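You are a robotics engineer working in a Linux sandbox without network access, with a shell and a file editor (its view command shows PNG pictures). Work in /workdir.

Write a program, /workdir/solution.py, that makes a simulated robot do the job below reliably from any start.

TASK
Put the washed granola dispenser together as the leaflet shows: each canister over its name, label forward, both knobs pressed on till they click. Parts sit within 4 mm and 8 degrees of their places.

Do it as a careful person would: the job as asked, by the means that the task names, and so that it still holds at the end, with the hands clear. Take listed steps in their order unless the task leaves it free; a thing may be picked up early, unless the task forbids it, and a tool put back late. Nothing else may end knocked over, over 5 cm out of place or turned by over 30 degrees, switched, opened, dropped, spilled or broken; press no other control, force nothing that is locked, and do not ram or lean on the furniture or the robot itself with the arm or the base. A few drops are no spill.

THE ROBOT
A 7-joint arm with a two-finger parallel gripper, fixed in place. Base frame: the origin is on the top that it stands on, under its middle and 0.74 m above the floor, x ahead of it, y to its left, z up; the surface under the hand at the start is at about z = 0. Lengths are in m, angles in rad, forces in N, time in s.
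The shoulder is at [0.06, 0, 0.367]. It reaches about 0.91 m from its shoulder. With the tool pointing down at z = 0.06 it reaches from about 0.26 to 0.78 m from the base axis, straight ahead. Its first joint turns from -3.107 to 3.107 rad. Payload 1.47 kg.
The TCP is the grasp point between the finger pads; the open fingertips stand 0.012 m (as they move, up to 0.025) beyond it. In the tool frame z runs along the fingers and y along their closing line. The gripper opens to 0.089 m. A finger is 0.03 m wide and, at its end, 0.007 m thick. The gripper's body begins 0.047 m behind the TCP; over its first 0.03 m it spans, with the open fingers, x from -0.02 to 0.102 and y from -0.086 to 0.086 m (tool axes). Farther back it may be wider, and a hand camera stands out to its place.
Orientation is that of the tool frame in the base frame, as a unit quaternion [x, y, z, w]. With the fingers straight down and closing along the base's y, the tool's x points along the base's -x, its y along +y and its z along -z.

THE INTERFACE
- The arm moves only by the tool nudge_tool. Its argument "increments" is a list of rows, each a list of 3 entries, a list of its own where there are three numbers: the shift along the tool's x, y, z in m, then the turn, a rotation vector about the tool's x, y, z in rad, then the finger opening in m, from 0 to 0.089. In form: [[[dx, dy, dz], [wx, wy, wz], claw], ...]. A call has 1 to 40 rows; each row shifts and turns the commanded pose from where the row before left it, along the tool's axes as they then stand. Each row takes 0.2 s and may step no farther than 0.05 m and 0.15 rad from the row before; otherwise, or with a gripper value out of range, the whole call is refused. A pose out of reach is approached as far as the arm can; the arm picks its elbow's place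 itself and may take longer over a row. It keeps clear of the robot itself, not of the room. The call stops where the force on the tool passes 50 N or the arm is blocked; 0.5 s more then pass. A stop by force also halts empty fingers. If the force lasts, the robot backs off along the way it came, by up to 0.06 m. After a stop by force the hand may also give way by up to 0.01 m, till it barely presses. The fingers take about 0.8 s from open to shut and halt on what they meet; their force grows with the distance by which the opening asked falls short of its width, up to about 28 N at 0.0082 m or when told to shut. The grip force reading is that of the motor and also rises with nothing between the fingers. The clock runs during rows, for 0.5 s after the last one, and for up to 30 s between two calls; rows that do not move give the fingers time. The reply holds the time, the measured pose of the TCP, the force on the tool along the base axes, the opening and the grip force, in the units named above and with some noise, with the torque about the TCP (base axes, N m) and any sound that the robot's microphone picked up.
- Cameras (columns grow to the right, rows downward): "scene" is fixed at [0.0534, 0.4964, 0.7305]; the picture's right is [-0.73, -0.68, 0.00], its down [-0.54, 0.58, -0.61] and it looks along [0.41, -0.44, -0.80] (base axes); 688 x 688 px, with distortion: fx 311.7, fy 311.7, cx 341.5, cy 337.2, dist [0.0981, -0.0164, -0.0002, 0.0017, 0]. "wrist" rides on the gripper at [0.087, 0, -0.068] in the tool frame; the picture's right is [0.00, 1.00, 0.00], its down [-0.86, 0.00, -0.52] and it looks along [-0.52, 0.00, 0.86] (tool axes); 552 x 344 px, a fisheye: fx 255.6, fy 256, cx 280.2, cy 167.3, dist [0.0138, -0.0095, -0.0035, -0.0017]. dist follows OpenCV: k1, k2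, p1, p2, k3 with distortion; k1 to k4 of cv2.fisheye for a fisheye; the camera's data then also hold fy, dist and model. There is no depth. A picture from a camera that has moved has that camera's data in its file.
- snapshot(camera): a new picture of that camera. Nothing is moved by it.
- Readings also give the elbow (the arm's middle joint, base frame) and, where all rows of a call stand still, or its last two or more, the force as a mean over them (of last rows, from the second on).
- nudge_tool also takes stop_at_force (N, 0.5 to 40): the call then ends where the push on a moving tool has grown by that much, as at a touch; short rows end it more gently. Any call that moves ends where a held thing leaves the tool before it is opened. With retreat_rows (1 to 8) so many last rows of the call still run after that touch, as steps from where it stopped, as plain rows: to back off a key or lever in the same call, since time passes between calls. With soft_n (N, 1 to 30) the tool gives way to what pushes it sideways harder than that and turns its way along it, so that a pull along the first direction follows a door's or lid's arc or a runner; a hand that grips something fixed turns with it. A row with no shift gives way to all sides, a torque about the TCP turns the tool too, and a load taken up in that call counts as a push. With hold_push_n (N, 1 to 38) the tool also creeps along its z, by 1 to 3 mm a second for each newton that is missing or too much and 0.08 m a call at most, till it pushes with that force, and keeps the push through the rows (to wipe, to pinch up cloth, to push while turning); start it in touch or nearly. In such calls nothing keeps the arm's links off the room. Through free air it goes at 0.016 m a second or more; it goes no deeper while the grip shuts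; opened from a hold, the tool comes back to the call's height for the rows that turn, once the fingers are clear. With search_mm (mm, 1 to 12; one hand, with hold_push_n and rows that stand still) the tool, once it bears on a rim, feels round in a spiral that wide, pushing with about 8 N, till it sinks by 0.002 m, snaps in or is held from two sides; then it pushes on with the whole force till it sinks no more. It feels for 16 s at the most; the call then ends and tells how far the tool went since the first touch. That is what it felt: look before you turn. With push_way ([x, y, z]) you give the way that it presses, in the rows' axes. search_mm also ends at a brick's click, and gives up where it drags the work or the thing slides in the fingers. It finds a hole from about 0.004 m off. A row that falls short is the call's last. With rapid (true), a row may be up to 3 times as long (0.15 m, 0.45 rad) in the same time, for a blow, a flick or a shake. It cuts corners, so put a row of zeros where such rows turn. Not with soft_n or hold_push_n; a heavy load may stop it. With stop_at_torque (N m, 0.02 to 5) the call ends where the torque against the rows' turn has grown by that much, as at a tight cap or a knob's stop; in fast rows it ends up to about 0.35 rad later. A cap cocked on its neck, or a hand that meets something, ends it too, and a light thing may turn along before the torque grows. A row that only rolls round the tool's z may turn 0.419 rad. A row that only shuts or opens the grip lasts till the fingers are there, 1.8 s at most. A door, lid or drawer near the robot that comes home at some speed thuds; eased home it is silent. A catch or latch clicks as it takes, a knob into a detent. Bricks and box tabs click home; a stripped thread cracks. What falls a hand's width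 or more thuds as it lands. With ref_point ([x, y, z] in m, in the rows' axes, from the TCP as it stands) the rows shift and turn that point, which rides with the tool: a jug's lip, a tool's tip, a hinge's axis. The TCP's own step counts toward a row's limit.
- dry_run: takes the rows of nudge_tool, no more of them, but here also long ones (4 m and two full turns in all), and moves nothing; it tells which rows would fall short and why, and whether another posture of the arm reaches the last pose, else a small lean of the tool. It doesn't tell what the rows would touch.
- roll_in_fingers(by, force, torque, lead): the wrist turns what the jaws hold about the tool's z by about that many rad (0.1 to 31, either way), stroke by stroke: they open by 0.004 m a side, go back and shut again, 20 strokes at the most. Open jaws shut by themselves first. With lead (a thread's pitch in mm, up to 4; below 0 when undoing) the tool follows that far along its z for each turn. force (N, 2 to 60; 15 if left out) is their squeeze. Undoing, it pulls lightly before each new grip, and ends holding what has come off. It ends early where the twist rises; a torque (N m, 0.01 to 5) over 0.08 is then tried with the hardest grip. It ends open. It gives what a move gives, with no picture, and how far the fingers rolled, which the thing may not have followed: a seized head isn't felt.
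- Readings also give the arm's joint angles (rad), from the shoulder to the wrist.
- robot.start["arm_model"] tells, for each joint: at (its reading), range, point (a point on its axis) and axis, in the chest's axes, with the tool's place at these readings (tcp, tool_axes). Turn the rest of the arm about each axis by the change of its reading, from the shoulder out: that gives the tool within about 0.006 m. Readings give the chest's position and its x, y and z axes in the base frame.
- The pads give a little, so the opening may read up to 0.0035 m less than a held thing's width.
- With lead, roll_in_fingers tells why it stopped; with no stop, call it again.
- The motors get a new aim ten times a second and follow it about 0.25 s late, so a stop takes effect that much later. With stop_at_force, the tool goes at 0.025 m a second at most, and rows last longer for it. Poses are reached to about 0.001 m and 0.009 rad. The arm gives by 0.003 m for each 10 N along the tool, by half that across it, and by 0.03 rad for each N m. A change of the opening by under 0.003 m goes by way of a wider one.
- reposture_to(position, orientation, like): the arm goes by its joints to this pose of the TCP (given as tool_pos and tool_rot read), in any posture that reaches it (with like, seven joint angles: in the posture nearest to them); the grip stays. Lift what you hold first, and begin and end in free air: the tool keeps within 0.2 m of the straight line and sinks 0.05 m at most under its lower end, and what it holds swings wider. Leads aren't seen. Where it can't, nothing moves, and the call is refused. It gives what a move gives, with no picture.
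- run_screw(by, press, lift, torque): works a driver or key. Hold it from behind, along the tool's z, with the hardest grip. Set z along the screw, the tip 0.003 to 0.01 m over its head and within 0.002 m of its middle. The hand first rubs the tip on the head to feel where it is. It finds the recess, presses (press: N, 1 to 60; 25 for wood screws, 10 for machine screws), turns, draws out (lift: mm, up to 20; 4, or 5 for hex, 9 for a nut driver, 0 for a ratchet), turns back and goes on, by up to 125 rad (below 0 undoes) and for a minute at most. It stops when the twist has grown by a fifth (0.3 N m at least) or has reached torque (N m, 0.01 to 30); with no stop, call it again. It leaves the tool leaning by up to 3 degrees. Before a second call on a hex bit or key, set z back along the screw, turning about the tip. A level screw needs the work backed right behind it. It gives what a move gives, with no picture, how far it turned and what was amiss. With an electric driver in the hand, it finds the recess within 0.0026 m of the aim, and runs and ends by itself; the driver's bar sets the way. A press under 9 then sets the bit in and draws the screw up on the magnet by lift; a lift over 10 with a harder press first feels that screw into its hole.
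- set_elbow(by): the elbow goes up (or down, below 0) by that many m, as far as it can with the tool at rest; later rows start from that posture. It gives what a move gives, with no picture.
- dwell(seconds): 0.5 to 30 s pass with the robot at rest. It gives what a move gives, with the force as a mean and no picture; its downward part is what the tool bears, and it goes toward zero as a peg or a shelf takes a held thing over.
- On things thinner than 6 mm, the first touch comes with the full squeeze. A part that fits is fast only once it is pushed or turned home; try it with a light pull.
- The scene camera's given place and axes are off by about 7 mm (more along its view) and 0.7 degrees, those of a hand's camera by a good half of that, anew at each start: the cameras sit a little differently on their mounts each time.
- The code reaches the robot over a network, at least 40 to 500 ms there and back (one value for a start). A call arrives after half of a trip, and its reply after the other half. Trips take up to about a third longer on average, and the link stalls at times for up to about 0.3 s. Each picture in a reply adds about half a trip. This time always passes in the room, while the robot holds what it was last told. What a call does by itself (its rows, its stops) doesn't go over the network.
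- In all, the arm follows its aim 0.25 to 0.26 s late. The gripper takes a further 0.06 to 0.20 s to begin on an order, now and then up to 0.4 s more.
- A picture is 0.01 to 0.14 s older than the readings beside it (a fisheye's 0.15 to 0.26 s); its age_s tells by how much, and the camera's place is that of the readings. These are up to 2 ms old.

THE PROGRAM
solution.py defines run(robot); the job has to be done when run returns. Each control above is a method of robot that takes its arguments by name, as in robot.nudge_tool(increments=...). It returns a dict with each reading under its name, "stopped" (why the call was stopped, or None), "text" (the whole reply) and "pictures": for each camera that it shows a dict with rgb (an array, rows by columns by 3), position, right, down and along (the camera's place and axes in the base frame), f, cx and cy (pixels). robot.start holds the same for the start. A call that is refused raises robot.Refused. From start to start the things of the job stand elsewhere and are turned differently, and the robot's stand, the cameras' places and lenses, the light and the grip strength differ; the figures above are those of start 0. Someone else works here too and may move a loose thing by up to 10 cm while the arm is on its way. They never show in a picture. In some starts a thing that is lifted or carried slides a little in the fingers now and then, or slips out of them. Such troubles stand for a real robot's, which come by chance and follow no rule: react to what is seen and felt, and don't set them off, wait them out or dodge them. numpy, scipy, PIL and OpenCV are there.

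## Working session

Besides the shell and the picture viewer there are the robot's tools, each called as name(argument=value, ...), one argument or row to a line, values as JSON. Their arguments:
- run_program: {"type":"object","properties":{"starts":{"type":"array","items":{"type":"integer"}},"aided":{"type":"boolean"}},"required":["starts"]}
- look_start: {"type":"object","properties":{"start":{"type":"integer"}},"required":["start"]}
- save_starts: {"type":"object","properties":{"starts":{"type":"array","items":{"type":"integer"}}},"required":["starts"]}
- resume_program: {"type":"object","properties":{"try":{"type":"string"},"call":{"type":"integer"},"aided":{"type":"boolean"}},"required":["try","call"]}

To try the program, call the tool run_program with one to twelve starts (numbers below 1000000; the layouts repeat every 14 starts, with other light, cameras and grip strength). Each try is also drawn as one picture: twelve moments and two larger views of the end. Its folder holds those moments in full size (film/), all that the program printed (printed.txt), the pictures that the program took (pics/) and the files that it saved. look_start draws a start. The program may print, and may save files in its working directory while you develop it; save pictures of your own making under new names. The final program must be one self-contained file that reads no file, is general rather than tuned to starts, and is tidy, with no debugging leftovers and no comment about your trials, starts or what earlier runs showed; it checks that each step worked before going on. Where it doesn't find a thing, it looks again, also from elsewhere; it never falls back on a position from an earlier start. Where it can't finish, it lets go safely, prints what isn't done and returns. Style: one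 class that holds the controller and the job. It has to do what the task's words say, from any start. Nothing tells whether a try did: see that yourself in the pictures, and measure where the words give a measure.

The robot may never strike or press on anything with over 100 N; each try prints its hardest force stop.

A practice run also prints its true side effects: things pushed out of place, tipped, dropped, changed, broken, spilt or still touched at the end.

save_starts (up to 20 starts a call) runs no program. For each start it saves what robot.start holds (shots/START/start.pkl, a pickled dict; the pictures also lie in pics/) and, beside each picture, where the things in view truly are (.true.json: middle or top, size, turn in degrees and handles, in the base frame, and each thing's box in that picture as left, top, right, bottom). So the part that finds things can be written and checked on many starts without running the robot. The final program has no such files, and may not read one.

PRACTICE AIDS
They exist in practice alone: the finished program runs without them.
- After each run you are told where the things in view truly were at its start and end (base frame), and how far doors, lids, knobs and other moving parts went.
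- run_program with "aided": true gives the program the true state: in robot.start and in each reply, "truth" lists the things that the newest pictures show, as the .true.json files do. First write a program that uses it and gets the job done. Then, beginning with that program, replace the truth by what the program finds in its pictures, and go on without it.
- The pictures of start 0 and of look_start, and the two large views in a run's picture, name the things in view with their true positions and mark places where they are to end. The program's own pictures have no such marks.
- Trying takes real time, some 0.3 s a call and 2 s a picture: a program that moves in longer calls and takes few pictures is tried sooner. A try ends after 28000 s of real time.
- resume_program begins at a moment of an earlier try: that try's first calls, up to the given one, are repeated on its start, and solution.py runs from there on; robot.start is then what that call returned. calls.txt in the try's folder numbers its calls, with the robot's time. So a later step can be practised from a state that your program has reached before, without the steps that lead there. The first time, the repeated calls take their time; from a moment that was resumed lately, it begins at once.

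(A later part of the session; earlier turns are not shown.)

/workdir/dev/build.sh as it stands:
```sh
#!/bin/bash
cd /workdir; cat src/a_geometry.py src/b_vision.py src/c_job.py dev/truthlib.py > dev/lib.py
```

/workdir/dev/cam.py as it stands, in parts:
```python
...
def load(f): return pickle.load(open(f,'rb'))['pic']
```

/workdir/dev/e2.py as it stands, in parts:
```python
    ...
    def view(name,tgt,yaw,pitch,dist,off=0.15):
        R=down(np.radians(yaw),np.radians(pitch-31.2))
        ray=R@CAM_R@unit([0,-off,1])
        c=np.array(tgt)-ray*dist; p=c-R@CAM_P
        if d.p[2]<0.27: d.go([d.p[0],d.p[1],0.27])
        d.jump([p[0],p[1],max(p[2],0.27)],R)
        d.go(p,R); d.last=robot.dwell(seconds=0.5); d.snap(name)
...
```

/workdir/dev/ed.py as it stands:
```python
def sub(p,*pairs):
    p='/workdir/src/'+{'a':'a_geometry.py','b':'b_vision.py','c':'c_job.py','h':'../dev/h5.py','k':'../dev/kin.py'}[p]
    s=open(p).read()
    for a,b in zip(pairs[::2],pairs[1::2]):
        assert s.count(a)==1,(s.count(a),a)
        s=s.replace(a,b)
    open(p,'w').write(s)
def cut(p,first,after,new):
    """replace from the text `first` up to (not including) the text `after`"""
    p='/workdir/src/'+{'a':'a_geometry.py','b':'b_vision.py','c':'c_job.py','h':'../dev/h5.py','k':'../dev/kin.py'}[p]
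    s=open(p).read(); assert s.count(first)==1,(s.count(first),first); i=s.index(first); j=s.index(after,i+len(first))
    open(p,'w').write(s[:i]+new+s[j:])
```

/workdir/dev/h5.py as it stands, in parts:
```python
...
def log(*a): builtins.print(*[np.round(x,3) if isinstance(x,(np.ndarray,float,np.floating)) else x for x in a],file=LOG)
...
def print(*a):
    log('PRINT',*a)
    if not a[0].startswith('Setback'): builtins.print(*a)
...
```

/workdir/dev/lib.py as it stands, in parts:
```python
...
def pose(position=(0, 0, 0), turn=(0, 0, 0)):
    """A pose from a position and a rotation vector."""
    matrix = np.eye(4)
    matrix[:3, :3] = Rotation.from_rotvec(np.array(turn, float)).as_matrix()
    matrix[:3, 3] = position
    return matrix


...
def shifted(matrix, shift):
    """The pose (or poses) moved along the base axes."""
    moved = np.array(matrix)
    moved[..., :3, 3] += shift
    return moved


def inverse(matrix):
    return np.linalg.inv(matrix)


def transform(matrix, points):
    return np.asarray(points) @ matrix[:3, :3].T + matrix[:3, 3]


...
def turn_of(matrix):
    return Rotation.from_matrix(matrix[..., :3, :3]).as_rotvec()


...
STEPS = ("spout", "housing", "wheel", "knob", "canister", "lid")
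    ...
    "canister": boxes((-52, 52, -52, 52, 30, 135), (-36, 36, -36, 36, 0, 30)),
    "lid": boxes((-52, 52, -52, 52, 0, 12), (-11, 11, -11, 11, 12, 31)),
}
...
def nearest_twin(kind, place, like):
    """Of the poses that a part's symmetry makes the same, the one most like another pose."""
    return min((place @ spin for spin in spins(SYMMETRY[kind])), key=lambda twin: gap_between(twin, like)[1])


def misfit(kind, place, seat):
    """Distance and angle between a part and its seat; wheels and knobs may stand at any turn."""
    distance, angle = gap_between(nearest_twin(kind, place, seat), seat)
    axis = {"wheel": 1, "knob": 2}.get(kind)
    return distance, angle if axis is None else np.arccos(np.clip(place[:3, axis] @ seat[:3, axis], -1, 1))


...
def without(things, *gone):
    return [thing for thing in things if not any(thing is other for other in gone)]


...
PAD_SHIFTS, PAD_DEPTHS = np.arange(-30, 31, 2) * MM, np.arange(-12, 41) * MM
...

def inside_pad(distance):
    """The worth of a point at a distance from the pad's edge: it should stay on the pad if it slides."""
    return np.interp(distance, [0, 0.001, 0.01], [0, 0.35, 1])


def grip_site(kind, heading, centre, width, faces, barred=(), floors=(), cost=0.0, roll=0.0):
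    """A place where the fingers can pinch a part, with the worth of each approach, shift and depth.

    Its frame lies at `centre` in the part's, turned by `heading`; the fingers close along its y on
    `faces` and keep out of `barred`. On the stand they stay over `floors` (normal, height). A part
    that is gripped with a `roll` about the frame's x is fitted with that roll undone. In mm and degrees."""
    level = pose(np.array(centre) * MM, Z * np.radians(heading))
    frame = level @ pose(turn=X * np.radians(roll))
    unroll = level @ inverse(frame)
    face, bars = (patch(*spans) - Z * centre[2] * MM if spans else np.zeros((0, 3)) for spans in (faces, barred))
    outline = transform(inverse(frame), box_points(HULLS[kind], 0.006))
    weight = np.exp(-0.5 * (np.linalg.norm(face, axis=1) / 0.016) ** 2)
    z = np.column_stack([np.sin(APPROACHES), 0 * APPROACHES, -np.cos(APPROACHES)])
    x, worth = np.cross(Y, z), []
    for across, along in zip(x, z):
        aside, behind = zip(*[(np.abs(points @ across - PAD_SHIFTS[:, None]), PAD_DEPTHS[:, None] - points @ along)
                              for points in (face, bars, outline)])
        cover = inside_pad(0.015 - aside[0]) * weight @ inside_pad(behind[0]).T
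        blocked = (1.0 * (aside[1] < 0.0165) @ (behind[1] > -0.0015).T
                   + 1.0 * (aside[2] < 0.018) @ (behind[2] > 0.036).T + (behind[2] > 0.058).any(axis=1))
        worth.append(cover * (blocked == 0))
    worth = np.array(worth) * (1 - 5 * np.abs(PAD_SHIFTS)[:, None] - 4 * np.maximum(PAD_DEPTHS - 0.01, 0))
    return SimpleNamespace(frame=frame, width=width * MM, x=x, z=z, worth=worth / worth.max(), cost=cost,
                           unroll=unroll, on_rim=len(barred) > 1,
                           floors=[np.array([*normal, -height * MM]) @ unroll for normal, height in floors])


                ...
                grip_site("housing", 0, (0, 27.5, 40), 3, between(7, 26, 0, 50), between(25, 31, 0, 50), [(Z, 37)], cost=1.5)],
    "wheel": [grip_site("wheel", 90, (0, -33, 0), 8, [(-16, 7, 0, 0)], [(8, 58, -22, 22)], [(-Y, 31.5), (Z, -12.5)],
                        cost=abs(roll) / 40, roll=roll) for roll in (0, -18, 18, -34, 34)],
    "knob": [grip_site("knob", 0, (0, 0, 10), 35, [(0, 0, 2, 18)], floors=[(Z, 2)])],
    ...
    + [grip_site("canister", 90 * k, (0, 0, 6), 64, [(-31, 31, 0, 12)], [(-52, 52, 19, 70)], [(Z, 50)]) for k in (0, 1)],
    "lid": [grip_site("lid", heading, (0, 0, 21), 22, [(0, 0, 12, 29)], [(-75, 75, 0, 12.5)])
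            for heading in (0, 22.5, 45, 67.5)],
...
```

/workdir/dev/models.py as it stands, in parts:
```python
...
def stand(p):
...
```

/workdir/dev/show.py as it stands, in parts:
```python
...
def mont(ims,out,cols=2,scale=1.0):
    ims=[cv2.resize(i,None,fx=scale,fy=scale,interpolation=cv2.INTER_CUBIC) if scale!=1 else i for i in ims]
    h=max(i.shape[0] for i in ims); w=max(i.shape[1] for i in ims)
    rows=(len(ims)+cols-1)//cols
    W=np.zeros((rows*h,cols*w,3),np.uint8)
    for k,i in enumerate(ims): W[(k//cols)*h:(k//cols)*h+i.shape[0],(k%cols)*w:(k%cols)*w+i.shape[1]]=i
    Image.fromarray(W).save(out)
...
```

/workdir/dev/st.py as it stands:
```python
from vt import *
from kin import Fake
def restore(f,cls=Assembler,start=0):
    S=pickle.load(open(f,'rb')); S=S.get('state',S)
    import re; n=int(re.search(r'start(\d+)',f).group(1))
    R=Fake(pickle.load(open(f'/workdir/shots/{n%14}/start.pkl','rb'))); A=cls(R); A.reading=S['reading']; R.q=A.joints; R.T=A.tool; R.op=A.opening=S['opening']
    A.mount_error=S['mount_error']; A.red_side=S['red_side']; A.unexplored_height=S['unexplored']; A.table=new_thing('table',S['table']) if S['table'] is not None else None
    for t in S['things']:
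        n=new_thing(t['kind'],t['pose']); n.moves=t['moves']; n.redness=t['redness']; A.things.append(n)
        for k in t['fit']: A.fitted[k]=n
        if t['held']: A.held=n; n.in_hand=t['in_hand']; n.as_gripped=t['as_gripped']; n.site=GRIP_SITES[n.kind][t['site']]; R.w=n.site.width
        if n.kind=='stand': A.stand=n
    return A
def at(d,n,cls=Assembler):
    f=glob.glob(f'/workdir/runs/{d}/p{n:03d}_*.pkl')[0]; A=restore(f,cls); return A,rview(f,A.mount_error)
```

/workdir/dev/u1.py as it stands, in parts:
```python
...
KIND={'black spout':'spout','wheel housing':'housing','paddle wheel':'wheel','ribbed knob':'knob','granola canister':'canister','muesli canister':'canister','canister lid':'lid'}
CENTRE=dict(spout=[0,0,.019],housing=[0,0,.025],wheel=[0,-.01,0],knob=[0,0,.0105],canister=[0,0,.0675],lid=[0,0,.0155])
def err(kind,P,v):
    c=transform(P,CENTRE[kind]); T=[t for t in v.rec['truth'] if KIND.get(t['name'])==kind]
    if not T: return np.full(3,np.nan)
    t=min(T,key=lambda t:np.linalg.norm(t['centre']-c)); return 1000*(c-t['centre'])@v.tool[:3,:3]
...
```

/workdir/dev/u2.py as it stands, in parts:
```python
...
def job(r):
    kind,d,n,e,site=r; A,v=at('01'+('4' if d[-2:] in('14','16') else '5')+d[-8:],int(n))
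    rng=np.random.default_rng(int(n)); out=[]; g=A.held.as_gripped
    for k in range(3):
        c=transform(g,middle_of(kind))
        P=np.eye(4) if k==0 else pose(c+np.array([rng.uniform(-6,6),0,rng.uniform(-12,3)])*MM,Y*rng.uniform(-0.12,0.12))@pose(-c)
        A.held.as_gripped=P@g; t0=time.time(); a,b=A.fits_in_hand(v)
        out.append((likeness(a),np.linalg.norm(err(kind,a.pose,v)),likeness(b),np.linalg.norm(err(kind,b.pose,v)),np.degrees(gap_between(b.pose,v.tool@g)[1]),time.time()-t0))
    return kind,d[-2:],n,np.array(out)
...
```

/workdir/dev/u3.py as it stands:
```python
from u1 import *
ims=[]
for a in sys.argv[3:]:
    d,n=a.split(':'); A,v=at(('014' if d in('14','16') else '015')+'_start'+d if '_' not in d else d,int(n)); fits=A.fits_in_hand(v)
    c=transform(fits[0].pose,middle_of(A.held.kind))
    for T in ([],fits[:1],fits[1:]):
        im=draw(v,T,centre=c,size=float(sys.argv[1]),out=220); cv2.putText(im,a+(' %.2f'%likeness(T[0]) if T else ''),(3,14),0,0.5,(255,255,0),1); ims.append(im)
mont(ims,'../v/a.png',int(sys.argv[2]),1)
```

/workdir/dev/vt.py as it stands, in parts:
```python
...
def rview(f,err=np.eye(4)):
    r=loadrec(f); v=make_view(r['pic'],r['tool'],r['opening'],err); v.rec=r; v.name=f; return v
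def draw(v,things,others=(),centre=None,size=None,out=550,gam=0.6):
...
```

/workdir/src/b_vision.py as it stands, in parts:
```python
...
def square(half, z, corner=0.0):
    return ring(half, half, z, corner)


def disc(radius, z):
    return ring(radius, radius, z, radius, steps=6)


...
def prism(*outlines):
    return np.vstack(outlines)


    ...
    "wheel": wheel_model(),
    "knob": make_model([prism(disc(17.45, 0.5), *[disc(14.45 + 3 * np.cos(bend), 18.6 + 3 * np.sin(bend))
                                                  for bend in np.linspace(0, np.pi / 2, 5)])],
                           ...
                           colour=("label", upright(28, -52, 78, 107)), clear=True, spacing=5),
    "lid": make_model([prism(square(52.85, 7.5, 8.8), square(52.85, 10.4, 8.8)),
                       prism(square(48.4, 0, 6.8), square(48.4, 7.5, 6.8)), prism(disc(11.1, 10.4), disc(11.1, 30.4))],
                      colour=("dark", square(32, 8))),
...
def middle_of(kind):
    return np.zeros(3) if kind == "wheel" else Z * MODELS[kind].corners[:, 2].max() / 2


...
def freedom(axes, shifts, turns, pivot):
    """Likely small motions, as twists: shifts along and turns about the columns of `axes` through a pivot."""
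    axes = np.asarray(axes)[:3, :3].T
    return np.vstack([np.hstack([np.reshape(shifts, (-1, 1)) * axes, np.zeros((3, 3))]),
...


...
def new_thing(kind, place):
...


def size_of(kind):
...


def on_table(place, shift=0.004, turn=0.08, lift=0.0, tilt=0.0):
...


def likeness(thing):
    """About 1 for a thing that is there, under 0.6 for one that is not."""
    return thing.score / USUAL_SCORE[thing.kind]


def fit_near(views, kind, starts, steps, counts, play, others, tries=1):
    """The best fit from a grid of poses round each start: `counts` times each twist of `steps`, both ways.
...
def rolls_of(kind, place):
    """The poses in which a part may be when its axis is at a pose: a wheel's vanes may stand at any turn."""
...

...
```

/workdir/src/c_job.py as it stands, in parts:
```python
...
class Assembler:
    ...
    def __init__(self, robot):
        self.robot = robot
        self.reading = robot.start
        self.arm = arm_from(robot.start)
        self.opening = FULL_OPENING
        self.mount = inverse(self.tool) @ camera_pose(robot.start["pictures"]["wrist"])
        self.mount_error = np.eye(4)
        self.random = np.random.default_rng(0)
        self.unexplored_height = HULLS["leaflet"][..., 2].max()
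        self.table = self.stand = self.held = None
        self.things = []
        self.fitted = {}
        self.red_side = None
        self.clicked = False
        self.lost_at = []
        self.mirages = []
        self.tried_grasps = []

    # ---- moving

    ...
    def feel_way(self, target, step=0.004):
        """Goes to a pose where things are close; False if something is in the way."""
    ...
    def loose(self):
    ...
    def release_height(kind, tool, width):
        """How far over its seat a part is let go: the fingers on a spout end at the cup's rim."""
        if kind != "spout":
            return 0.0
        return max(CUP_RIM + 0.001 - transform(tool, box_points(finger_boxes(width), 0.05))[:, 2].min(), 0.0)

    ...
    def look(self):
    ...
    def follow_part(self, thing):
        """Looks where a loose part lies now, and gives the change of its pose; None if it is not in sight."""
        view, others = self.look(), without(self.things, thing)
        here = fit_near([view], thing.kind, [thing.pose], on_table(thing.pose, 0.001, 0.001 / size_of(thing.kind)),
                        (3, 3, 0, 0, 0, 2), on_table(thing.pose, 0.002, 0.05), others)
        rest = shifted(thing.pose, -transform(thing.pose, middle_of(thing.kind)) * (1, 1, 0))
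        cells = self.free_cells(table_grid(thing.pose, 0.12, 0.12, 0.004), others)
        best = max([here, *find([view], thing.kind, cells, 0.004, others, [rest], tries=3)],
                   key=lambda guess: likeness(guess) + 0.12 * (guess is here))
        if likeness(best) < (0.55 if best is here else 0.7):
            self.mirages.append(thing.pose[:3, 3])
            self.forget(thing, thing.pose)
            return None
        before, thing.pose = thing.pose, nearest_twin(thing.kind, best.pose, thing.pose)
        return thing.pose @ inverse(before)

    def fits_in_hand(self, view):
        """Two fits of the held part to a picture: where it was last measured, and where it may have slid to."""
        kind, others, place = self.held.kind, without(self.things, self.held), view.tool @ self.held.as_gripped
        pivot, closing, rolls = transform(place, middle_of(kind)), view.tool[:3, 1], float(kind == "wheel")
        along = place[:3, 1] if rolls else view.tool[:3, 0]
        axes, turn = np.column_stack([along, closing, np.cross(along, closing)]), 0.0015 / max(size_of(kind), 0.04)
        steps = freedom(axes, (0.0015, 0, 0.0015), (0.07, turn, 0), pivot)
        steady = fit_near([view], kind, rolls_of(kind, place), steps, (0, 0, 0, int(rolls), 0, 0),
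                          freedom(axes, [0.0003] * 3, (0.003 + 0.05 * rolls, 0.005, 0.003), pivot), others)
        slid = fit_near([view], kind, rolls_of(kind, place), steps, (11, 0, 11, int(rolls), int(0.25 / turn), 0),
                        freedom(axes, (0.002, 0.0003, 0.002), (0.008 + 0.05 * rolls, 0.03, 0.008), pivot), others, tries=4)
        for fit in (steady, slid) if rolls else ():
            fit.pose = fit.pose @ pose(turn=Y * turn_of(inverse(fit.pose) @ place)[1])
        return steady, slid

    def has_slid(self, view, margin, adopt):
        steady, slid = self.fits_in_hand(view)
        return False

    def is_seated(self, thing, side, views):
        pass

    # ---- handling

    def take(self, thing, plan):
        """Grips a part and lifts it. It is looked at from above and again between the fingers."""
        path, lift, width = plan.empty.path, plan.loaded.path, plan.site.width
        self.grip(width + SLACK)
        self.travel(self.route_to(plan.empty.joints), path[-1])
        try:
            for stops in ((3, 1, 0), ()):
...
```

```bash
cd /workdir; grep -A4 "^TAKE lid" runs/015_start23/log.txt | cut -c1-200 | head -24; grep -h -A4 "^TAKE lid" runs/015_start2[12]/log.txt | grep gripped; ls runs/015_start23/s*.pkl | tr '\n' ' '; cat dev/t9.py; sed -n 1,200p dev/kin.py
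```

```text
TAKE lid [0.181 0.116 0.   ] cost 2.72 lean 32 t 646.1 call 396 cpu 93
   p063_follow_part follow lid 0.927 err [-1.1 -0.2 -0.5] yaw 0.1 tilt 0/0 like [(1.13, 277), (1.13, 277), (0.3, 248), (0.5, 234)] 
   p064_follow_part follow lid 4.0 err [-5.1  0.3 -0.5] yaw 0.3 tilt 0/0 like [(0.79, 220), (0.65, 219), (0.53, 75), (0.28, 93)] 
PRINT Setback: the lid is not where it was.
TAKE lid [0.876 0.184 0.   ] cost 3.739 lean 48 t 671.6 call 410 cpu 98
   p065_follow_part follow lid 2.292 err [ 0.2 -1.5 -0.5] yaw 0.5 tilt 0/0 like [(0.98, 85), (0.92, 84), (0.46, 133), (0.13, 160)] 
   p066_follow_part follow lid 1.395 err [-0.6 -0.4 -0.5] yaw 0.3 tilt 0/0 like [(0.9, 102), (0.91, 102), (0.07, 162), (0.17, 149)] 
   gripped 0.024
PUT lid
--
TAKE lid [0.438 0.372 0.   ] cost 0.137 lean 0 t 861.3 call 532 cpu 115
   p081_follow_part follow lid 0.426 err [-0.4  0.3 -0.5] yaw 0.0 tilt 0/0 like [(1.05, 217), (0.73, 217), (0.19, 192), (0.24, 141)] 
   p082_follow_part follow lid 0.191 err [-0.4  0.1 -0.5] yaw -0.0 tilt 0/0 like [(0.89, 183), (0.9, 183), (0.19, 127), (0.11, 188)] 
   gripped 0.024
   p083_insert slid False True err [ 0.7  0.7 -0.5] yaw 0.4 tilt 0/1 like [(0.81, 183), (0.83, 182)] 
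   gripped 0.023
   gripped 0.024
   gripped 0.023
   gripped 0.023
   gripped 0.023
runs/015_start23/s0050.pkl runs/015_start23/s0094.pkl runs/015_start23/s0132.pkl runs/015_start23/s0174.pkl runs/015_start23/s0215.pkl runs/015_start23/s0259.pkl runs/015_start23/s0303.pkl runs/015_start23/s0349.pkl runs/015_start23/s0396.pkl runs/015_start23/s0410.pkl runs/015_start23/s0449.pkl runs/015_start23/s0490.pkl runs/015_start23/s0532.pkl runs/015_start23/s0574.pkl from kin import *
def parts(A,q,T,opening,thing):
    c,r=arm_spheres(A.arm,q); out={}
    for nm,P,m in (('arm',c,r+0.008),('palm',transform_each(T,box_points(palm_boxes(opening),0.025)),0.006),('fing',transform_each(T,box_points(finger_boxes(opening),0.015)),0.001)):
        out[nm+'-col']=(np.maximum(np.linalg.norm(P[...,:2]-A.arm.points[0,:2],axis=-1)-0.07,P[...,2]-0.44)-m).min(1)
        out[nm+'-tab']=(P[...,2]-m+(0.02 if nm=='fing' else 0)).min(1)
        out[nm+'-ped']=(distance_to_boxes(P,np.eye(4),PEDESTAL)-m).min(1)
        for k,t in enumerate(A.things):
            if not(nm=='fing' and t is thing): out[nm+'-'+t.kind+str(k)]=(distance_to_boxes(P,t.pose,HULLS[t.kind])-m).min(1)
    return out
if __name__=='__main__':
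 for i,near in ((6,(0.14,0.245,0)),(11,(0.163,0.077,0))):
    R=Fake(pickle.load(open(f'../shots/{i}/start.pkl','rb'))); k=K(R); k.truth=layout(i); k.survey(); h=min(k.things,key=lambda t:np.linalg.norm(t.pose[:3,3]-near))
    print(i,'load room',distance_to_boxes(transform(h.pose,HULL_POINTS[h.kind]),np.eye(4),PEDESTAL).min())
    for n,site in enumerate(GRIP_SITES[h.kind]):
        T=np.array([P@g for P in h.pose@np.array(spins(SYMMETRY[h.kind])) for g,c in grasps_at(site,[level_under(P)])])
        q,ok=solve_joints(k.arm,T); o=parts(k,q,T,site.width+SLACK,h); M=np.array(list(o.values())); names=list(o)
        for j in np.argsort(-np.where(ok,M.min(0),-1))[:3]:
            print(' site',n,ok[j],'z',T[j,:3,2],'x',T[j,:3,0],q[j],[(names[a],int(1000*M[a,j])) for a in np.argsort(M[:,j])[:3]])
from vt import *
HE=pickle.load(open('he.pkl','rb'))
class Fake:
    class Refused(Exception): pass
    def __init__(s,S):
        s.start=S; s.arm=arm_from(S); s.q=np.array(S['joint angles']); s.T=pose(S['tool_pos'],Rotation.from_quat(S['tool_rot']).as_rotvec()); s.op=0.089; s.w=0; s.bad=0
    def rd(s): return {'tool_pos':s.T[:3,3],'tool_rot':Rotation.from_matrix(s.T[:3,:3]).as_quat(),'joint angles':s.q.copy(),'opening':max(s.op,s.w),'stopped':None,'text':'heard: snap'}
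    def nudge_tool(s,increments,**k):
        for d,w,c in increments: s.T=s.T@pose(d,w); s.op=c
        q,ok=solve_joints(s.arm,s.T[None],s.q[None]); s.q=q[0]; s.bad+=not ok[0]
        return s.rd()
    def reposture_to(s,position,orientation,like):
        s.T=pose(position,Rotation.from_quat(orientation).as_rotvec()); s.q=solve_joints(s.arm,s.T[None],np.array([like]))[0][0]; return s.rd()
    def dwell(s,seconds): return s.rd()
class K(Assembler):
    out=''
    def survey(s):
        s.things=[new_thing(t.kind,t.pose) for t in s.truth]
        for t,u in zip(s.things,s.truth): t.redness=u.colour=='orange'
        s.stand=[t for t in s.things if t.kind=='stand'][0]; s.table=new_thing('table',s.stand.pose@pose((0,0.055,0))); s.red_side=-1; s.unexplored_height=0
        s.robot.T=shifted(s.robot.T,Z*0.1); s.heed(s.robot.nudge_tool([])); s.look_at(transform(s.stand.pose,(0,0,0.11)),0.3)
    def look(s): return SimpleNamespace(camera=s.tool@s.mount)
    def follow_part(s,t): return np.eye(4)
    def follow_stand(s,v): pass
    def has_slid(s,*a,**k): return False
    def is_seated(s,t,side,views):
        if len(views)<2: s.out+='(noview)'
        return True
    def take(s,thing,plan):
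        s.robot.w=plan.site.width; s.out+=' %s%s%.1f/%d'%(thing.kind[:2],'_abcdefgh'[[x is plan.site for x in GRIP_SITES[thing.kind]].index(True)].strip('_').upper(),plan.cost,np.degrees(np.arccos(min(1,-plan.empty.path[0][2,2])))); super().take(thing,plan)
    def advance(s):
        try: super().advance()
        except RuntimeError as e:
            if 'reach' in str(e): print(e); raise KeyboardInterrupt
            raise
    def put_down(s): s.out+='>put'; super().put_down()
    def route_to(s,g):
        t0=time.time(); r=super().route_to(g)
        if time.time()-t0>3 or r is None: s.out+='[rt %s %.0fs]'%(r and len(r),time.time()-t0)
        return r
def layout(i):
    d=[d for d in sorted(HE) if int(d[-2:])%14==i][0]
    V=[SimpleNamespace(rec=pickle.load(open(f,'rb'))) for f in sorted(glob.glob(d+'/p00[0-7]_*.pkl'))]
    return truth_things(V)
if __name__=='__main__':
  for i in map(int,sys.argv[1:]):
    R=Fake(pickle.load(open(f'../shots/{i}/start.pkl','rb'))); k=K(R); k.truth=layout(i); t0=time.time()
    import io,contextlib,collections; b=io.StringIO()
    with contextlib.redirect_stdout(b):
        try: k.run()
        except KeyboardInterrupt: pass
    print(i,k.out,dict(collections.Counter(b.getvalue().strip().split('\n'))),'bad',R.bad,'%.0fs'%(time.time()-t0),flush=True)
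```

```bash
cd /workdir/dev; python - <<'EOF'
from st import *
ims=[]
for n in (63,64):
    A,v=at('015_start23',n); t=min([t for t in A.loose() if t.kind=='lid'],key=lambda t:np.linalg.norm((t.pose-v.tool)[:3,3])); ims.append(draw(v,[t],out=640))
    print([ (t['centre']) for t in v.rec['truth'] if 'lid' in t['name']], t.pose[:3,3])
mont(ims,'../v/a.png',2,1)
EOF
```

```text
[[0.181, 0.116, 0.016], [0.878, 0.184, 0.016]] [0.18 0.12 0.  ]
[[0.181, 0.116, 0.016], [0.878, 0.184, 0.016]] [0.18 0.12 0.  ]
```

View /workdir/v/a.png

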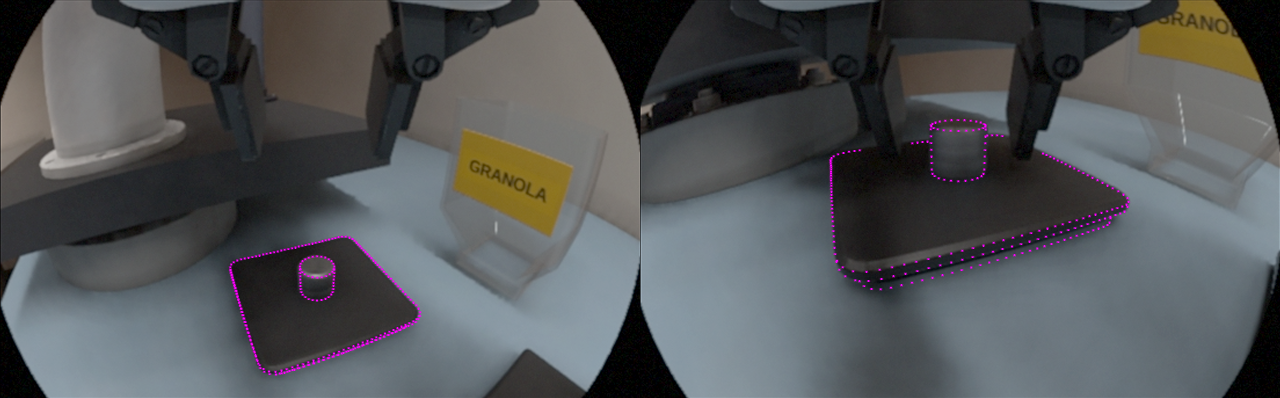

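```bash
cd /workdir/dev; python - <<'EOF'
from ed import *
sub('b','prism(square(52.85, 7.5, 8.8), square(52.85, 10.4, 8.8))','prism(square(52.85, 7.8, 8.5), square(52.85, 10.4, 8.5))',
 'prism(square(48.4, 0, 6.8), square(48.4, 7.5, 6.8)), prism(disc(11.1, 10.4), disc(11.1, 30.4))','prism(square(48.4, 0, 6.8), square(48.4, 7.8, 6.8)), prism(disc(11.9, 10.4), disc(11.9, 30.7))',
 'prism(disc(17.45, 0.5)','prism(disc(17.45, 1)')
sub('a','(0, 0, 21), 22, [(0, 0, 12, 29)]','(0, 0, 21), 23.5, [(0, 0, 12, 29)]','(-11, 11, -11, 11, 12, 31)','(-12, 12, -12, 12, 12, 31)')
EOF
bash build.sh; cat > u5.py <<'EOF'
from u1 import *
import multiprocessing as mp
rows=pickle.load(open('first.pkl','rb'))
def job(r):
    kind,d,n,e,site=r; run='01'+('4' if d[-2:] in('14','16') else '5')+d[-8:]; out=[]
    A1,v1=at(run,int(n)-2); A,v=at(run,int(n)-1)
    if 'follow' not in v1.name or 'follow' not in v.name: return None
    t=min([t for t in A.loose() if t.kind==kind],key=lambda t:np.linalg.norm((t.pose-v.tool)[:3,3])); others=without(A.things,t)
    def e(P):
        c=transform(P,CENTRE[kind]); T=[x for x in v.rec['truth']+v1.rec['truth'] if KIND.get(x['name'])==kind]
        return min(1000*np.linalg.norm((x['centre']-c)[:2]) for x in T)
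    for V,lift in (([v1],0),([v1],0.001),([v],0),([v],0.001),([v1,v],0),([v1,v],0.001)):
        h=fit_near(V,kind,[t.pose],on_table(t.pose,0.001,0.001/size_of(kind),lift=0.0007),(3,3,int(lift>0),0,0,2),on_table(t.pose,0.002,0.05,lift=lift),others)
        out.append((e(h.pose),likeness(h),1000*(h.pose-t.pose)[2,3]))
    return kind,np.array(out)
if __name__=='__main__':
    R=[r for r in mp.Pool(2).map(job,rows) if r]
    for k in STEPS:
        M=np.array([r[1] for r in R if r[0]==k]); print(k,len(M),'mean',M[:,:,0].mean(0),'max',M[:,:,0].max(0),'like min',M[:,:,1].min(0),'dz',M[:,1::2,2].mean(0),M[:,1::2,2].std(0))
EOF
python u5.py
```

```text
spout 21 mean [0.75 0.77 0.74 0.73 0.72 0.7 ] max [1.89 1.94 1.56 1.52 1.68 1.63] like min [0.97 0.98 0.89 0.91 0.95 0.96] dz [-0.02  0.03  0.04] [0.31 0.18 0.16]
housing 21 mean [0.74 0.8  0.84 0.81 0.76 0.81] max [1.31 1.48 2.31 1.39 1.31 1.57] like min [0.92 0.92 0.67 0.83 0.85 0.9 ] dz [-0.03  0.24  0.2 ] [0.3  0.24 0.21]
wheel 19 mean [0.85 0.84 0.77 0.77 0.77 0.78] max [1.66 1.62 1.41 1.46 1.53 1.55] like min [0.86 0.86 0.69 0.78 0.84 0.84] dz [-0.31  0.53  0.51] [0.22 0.22 0.19]
knob 29 mean [0.94 1.01 0.95 0.99 0.89 0.92] max [2.28 2.3  2.21 1.57 1.97 1.6 ] like min [0.93 0.97 0.86 0.95 0.96 0.96] dz [0.28 0.01 0.03] [0.67 0.45 0.39]
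canister 18 mean [0.71 0.73 0.77 0.78 0.73 0.7 ] max [1.26 1.32 1.48 1.47 1.43 1.43] like min [0.81 0.81 0.79 0.83 0.86 0.84] dz [-0.63  0.23  0.11] [0.76 0.3  0.23]
lid 16 mean [0.62 0.62 0.59 0.64 0.5  0.48] max [1.29 1.92 1.31 1.47 1.14 1.17] like min [0.86 0.89 0.77 0.8  0.89 0.9 ] dz [ 0.16 -0.07  0.07] [0.74 0.43 0.22]
```

```bash
cd /workdir/dev; python - <<'EOF'
from ed import *
sub('a','''def inside_pad(distance):
    """The worth of a point at a distance from the pad's edge: it should stay on the pad if it slides."""
    return np.interp(distance, [0, 0.001, 0.01], [0, 0.35, 1])
''','''def inside_pad(distance, enough):
    """The worth of a point at a distance from the pad's edge: the farther in, the safer the hold."""
    return np.interp(distance, [0, 0.001, enough], [0, 0.35, 1])
''',
'cover = inside_pad(0.015 - aside[0]) * weight @ inside_pad(behind[0]).T','cover = inside_pad(0.015 - aside[0], 0.01) * weight @ inside_pad(behind[0], 0.018).T',
'4 * np.maximum(PAD_DEPTHS - 0.01, 0))','4 * np.maximum(PAD_DEPTHS - 0.018, 0))',
'''[(-Y, 31.5), (Z, -12.5)],
                        cost=abs(roll) / 40, roll=roll) for roll in (0, -18, 18, -34, 34)],''','''[(-Y, 31.5), (Z, -18)],
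                        cost=abs(roll) / 40, roll=roll) for roll in (0, -18, 18, -34, 34, -50, 50)]
    + [grip_site("wheel", 90, (0, 0, 0), 44, [(-22, 22, 0, 0)], floors=[(Z, 30)], cost=0.5)],''')
sub('c','''        self.tried_grasps = []
''','''        self.tried_grasps = []
        self.unchecked = []
''',
'''        """How far over its seat a part is let go: the fingers on a spout end at the cup's rim."""
        if kind != "spout":''','''        """How far over its seat a part is let go: the fingers on a spout or a wheel end at the cup's rim."""
        if kind not in ("spout", "wheel"):''',
'''        here = fit_near([view], thing.kind, [thing.pose], on_table(thing.pose, 0.001, 0.001 / size_of(thing.kind)),
                        (3, 3, 0, 0, 0, 2), on_table(thing.pose, 0.002, 0.05), others)
''','''        steps = on_table(thing.pose, 0.001, 0.001 / size_of(thing.kind), lift=0.0007)
        here = fit_near([view], thing.kind, [thing.pose], steps, (3, 3, 1, 0, 0, 2),
                        on_table(thing.pose, 0.002, 0.05, lift=0.001), others)
''',
'''        before, thing.pose = thing.pose, nearest_twin(thing.kind, best.pose, thing.pose)
''','''        before, thing.pose = thing.pose, nearest_twin(thing.kind, best.pose, thing.pose)
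        thing.pose[2, 3] = before[2, 3]
''')
cut('c','    def fits_in_hand(','    # ---- handling','''    def fits_in_hand(self, views):
        """Two fits of the held part: about where it was last measured, and where it may have slid to."""
        kind, others, tool = self.held.kind, without(self.things, self.held), views[0].tool
        place, rolls = tool @ self.held.in_hand, int(kind == "wheel")
        pivot, along = transform(place, middle_of(kind)), place[:3, 1] if rolls else tool[:3, 0]
        axes, turn = np.column_stack([along, tool[:3, 1], np.cross(along, tool[:3, 1])]), 0.0015 / max(size_of(kind), 0.04)
        steady = fit_near(views, kind, rolls_of(kind, place), freedom(axes, [0.0007] * 3, (0.07, 0, 0.015), pivot),
                          (2, 1, 2, rolls, 0, 1), freedom(axes, [0.0003] * 3, (0.004 + 0.05 * rolls, 0.005, 0.004), pivot), others)
        slid = fit_near(views, kind, rolls_of(kind, place), freedom(axes, (0.0015, 0, 0.0015), (0.07, turn, 0), pivot),
                        (11, 0, 11, rolls, int(0.25 / turn), 0),
                        freedom(axes, (0.002, 0.0005, 0.002), (0.008 + 0.05 * rolls, 0.03, 0.01), pivot), others, tries=4)
        for fit in (steady, slid) if rolls else ():
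            fit.pose = fit.pose @ pose(turn=Y * turn_of(inverse(fit.pose) @ place)[1])
        return steady, slid

    def measure_grip(self, view, way):
        """Measures how the held part sits in the fingers; False if that can't be told.

        In doubt the hand moves along `way` for a second picture, with another background."""
        steady, slid = self.fits_in_hand([view])
        if likeness(steady) < max(likeness(slid) - 0.1, 0.78):
            self.feel_way(shifted(self.tool, 0.03 * way))
            second = self.look()
            second.tool, second.camera = view.tool, view.camera
            steady, slid = self.fits_in_hand([view, second])
            self.feel_way(view.tool)
        best = slid if likeness(slid) > max(likeness(steady) + 0.1, 0.7) else steady
        if likeness(best) > 0.6:
            self.held.in_hand = inverse(view.tool) @ best.pose
        return likeness(best) > 0.6

    def has_slid(self):
        steady, slid = self.fits_in_hand([self.look()])
        return likeness(slid) > max(likeness(steady) + 0.15, 0.7)

    def fit_on_stand(self, thing, side, views):
        """The best fit of a part at its seat or, if it doesn't look right there, askew near it."""
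        kind, others, rolls = thing.kind, without(self.things, thing), int(thing.kind == "wheel")
        seat = self.seat(kind, side)
        pivot, turn = transform(seat, middle_of(kind)), 0.0025 / size_of(kind)
        best = fit_near(views, kind, rolls_of(kind, thing.pose), freedom(seat, [0.001] * 3, (0, 0.07, 0.02), pivot),
                        (2, 2, 0, 0, rolls, 1), freedom(seat, (0.001, 0.001, 0.0005), (0.005, 0.005 + 0.05 * rolls, 0.02), pivot),
                        others)
        for pitch in (0, -0.8, -1.6, 0.8, 1.6)[:5 if rolls else 1] if likeness(best) < 0.85 else ():
            start = shifted(seat @ pose(turn=X * pitch), seat[:3, 2] * 0.012)
            axes, pivot = start if abs(pitch) < 1 else seat, transform(start, middle_of(kind))
            astray = fit_near(views, kind, [start], freedom(seat, [0.0025] * 3, [0] * 3, pivot) + freedom(start, [0] * 3, [turn] * 3, pivot),
                              (3, 3, 7, 4, 4, 2), freedom(seat, [0.002] * 3, [0.05] * 3, pivot), others, tries=3)
            if likeness(astray) > max(likeness(best) + 0.1, 0.72):
                best = astray
        return best

''')
sub('c','''            axes, pivot = start if abs(pitch) < 1 else seat, transform(start, middle_of(kind))
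            astray = fit_near(views, kind, [start], freedom(seat, [0.0025] * 3, [0] * 3, pivot) + freedom(start, [0] * 3, [turn] * 3, pivot),
                              (3, 3, 7, 4, 4, 2), freedom(seat, [0.002] * 3, [0.05] * 3, pivot), others, tries=3)
''','''            pivot = transform(start, middle_of(kind))
            steps = freedom(seat, [0.0025] * 3, [0] * 3, pivot) + freedom(start, [0] * 3, [turn] * 3, pivot)
            astray = fit_near(views, kind, [start], steps, (3, 3, 7, 4, 4, 2), freedom(seat, [0.002] * 3, [0.05] * 3, pivot),
                              others, tries=3)
''')
EOF
bash build.sh; sed -i 's/A.fits_in_hand(v)/A.fits_in_hand([v])/; s/A.held.as_gripped=P@g/A.held.in_hand=P@g/' u2.py u3.py; time python u2.py | cut -c1-220 | grep -v '^    '
cat > u6.py <<'EOF'
from u1 import *
import multiprocessing as mp,re
def job(a):
    run,n,kind=a; A,v=at(run,n); V=[rview(glob.glob(f'../runs/{run}/p{n-1:03d}*')[0],A.mount_error),v]
    t=min([t for t in A.loose() if t.kind==kind],key=lambda t:-t.pose[2,3]); side=int(np.sign(transform(inverse(A.stand.pose),t.pose[:3,3])[0]))
    t0=time.time(); b=A.fit_on_stand(t,side,V); d,ang=misfit(kind,b.pose,A.seat(kind,side)); out=[kind,run[-2:],n,likeness(b),1000*d,np.degrees(ang),np.linalg.norm(err(kind,b.pose,v)),time.time()-t0]
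    A.fitted[kind,side]=t
    if kind!='lid':
        k2=STEPS[STEPS.index(kind)+1]; b=A.fit_on_stand(new_thing(k2,A.seat(k2,side)),side,V); out+=[k2,likeness(b),1000*misfit(k2,b.pose,A.seat(k2,side))[0]]
    return out
if __name__=='__main__':
    J=[]
    for d in sorted(glob.glob('../runs/015*')):
        L=re.findall(r'p(\d+)_inspect seated (\w+)',open(d+'/log.txt').read()); J+=[(d.split('/')[-1],int(n),k) for n,k in dict(L).items()]
    R=mp.Pool(2).map(job,J)
    for k in STEPS:
        Q=[r for r in R if r[0]==k]; M=np.array([r[3:8] for r in Q]); print(k,'like',np.sort(M[:,0])[:4],'misfit max',M[:,1:4].max(0),'t',M[:,4].max().round(1))
        for r in Q:
            if r[4]>2.5 or r[3]<0.8: print('    ',r[1:3],np.array(r[3:8]))
        if k!='lid': print('   absent',Q[0][8],np.array(sorted([r[9:] for r in Q])[-4:]).T)
EOF
time python u6.py
```

```text
spout steady [0.78 0.78 0.8  0.86 0.86 0.88 0.89] err [0.77 1.29] slid like [0.77 0.85 0.93] err [0.83 1.38 7.44] ang [0.26 1.73] false steady [0.73 0.74 0.76 0.77] t 0.3
housing steady [0.75 0.93 0.99 1.08 1.09 1.1  1.11] err [1.01 1.43] slid like [0.93 0.95 1.13] err [0.98 1.42 1.54] ang [0.33 0.7 ] false steady [0.7  0.78 0.81 0.82] t 0.2
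wheel steady [0.41 0.75 0.78 0.8  0.8  0.87 0.88] err [1.01 1.55] slid like [0.61 0.73 0.91] err [ 0.92 11.55 28.37] ang [0.35 2.38] false steady [0.76 0.78 0.82 0.88] t 1.1
knob steady [0.85 0.89 0.89 0.93 0.94 0.95 0.96] err [1.18 2.09] slid like [0.82 0.92 1.03] err [1.21 2.19 2.36] ang [1.   3.54] false steady [0.65 0.68 0.76 0.82] t 0.1
canister steady [0.62 0.91 0.97 0.99 1.01 1.01 1.02] err [0.81 1.33] slid like [0.91 0.91 1.08] err [0.75 1.29 1.56] ang [0.55 0.85] false steady [0.76 0.85 0.86 0.97] t 0.4
lid steady [0.82 0.91 0.91 0.93 0.96 0.97 0.98] err [0.99 1.59] slid like [0.75 0.82 1.02] err [0.87 2.39 3.67] ang [0.45 0.9 ] false steady [0.69 0.77 0.78 0.93] t 0.2
spout like [0.84 0.85 0.89 0.9 ] misfit max [1.07 0.36 1.42] t 3.7
   absent housing [[0.47 0.48 0.48 0.52]
 [2.66 3.41 3.02 3.11]]
housing like [1.   1.01 1.05 1.05] misfit max [1.29 0.54 1.52] t 0.2
   absent wheel [[0.59 0.6  0.63 0.75]
 [2.75 2.91 2.28 6.37]]
wheel like [0.73 0.87 0.9  0.93] misfit max [10.76 99.25  6.34] t 16.5
     ['20', 59] [ 0.73  5.8  91.1   6.34 16.53]
     ['20', 65] [0.93 2.61 0.64 2.36 0.25]
     ['25', 64] [ 0.87 10.76 99.25  2.67 14.64]
   absent knob [[0.21 0.26 0.27 0.28]
 [2.93 1.23 4.49 1.7 ]]
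knob like [1.03 1.04 1.08 1.08] misfit max [1.69 0.14 1.48] t 0.1
   absent canister [[0.53 0.54 0.55 0.55]
 [3.08 3.37 4.06 4.01]]
canister like [1.   1.04 1.04 1.05] misfit max [2.39 0.65 1.5 ] t 0.6
   absent lid [[ 0.52  0.53  0.55  0.74]
 [ 4.26  2.73  0.98 10.02]]
lid like [0.96 0.99 1.   1.01] misfit max [1.74 0.56 1.45] t 0.2
real	1m18.187s
user	2m22.160s
sys	0m2.813s

real	4m52.190s
user	7m3.240s
sys	1m20.246s
```

```bash
cd /workdir; grep -n "has_slid\|is_seated\|as_gripped\|search_near\|def measure_grip\|def fit_on_stand\|unchecked" src/*.py dev/h5.py dev/kin.py dev/st.py; python -c "import ast;ast.parse(open('solution.py').read());print('solution parses')"
```

```text
src/c_job.py:27:        self.unchecked = []
src/c_job.py:560:    def measure_grip(self, view, way):
src/c_job.py:576:    def has_slid(self):
src/c_job.py:580:    def fit_on_stand(self, thing, side, views):
src/c_job.py:625:        thing.in_hand = thing.as_gripped = plan.in_hand
src/c_job.py:637:        self.has_slid(self.look(), 0.08, adopt=True)
src/c_job.py:675:            self.has_slid(view, 0.08, adopt=True)
src/c_job.py:689:                slid = attempt < 3 and self.has_slid(self.look(), 0.15, adopt=False)
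src/c_job.py:710:        if not self.is_seated(thing, side, views):
dev/h5.py:37:                 **({'in_hand':t.in_hand,'as_gripped':t.as_gripped,'site':[i for i,x in enumerate(GRIP_SITES[t.kind]) if x is t.site][0]} if t is s.held else {})) for t in s.things]
dev/h5.py:71:    def has_slid(s,view,margin,adopt):
dev/h5.py:72:        r=super().has_slid(view,margin,adopt); t=s.held
dev/h5.py:74:    def is_seated(s,t,side,views):
dev/h5.py:75:        r=super().is_seated(t,side,views); d,a=misfit(t.kind,t.pose,s.seat(t.kind,side))
dev/kin.py:25:    def has_slid(s,*a,**k): return False
dev/kin.py:26:    def is_seated(s,t,side,views):
dev/st.py:11:        if t['held']: A.held=n; n.in_hand=t['in_hand']; n.as_gripped=t['as_gripped']; n.site=GRIP_SITES[n.kind][t['site']]; R.w=n.site.width
solution parses
```

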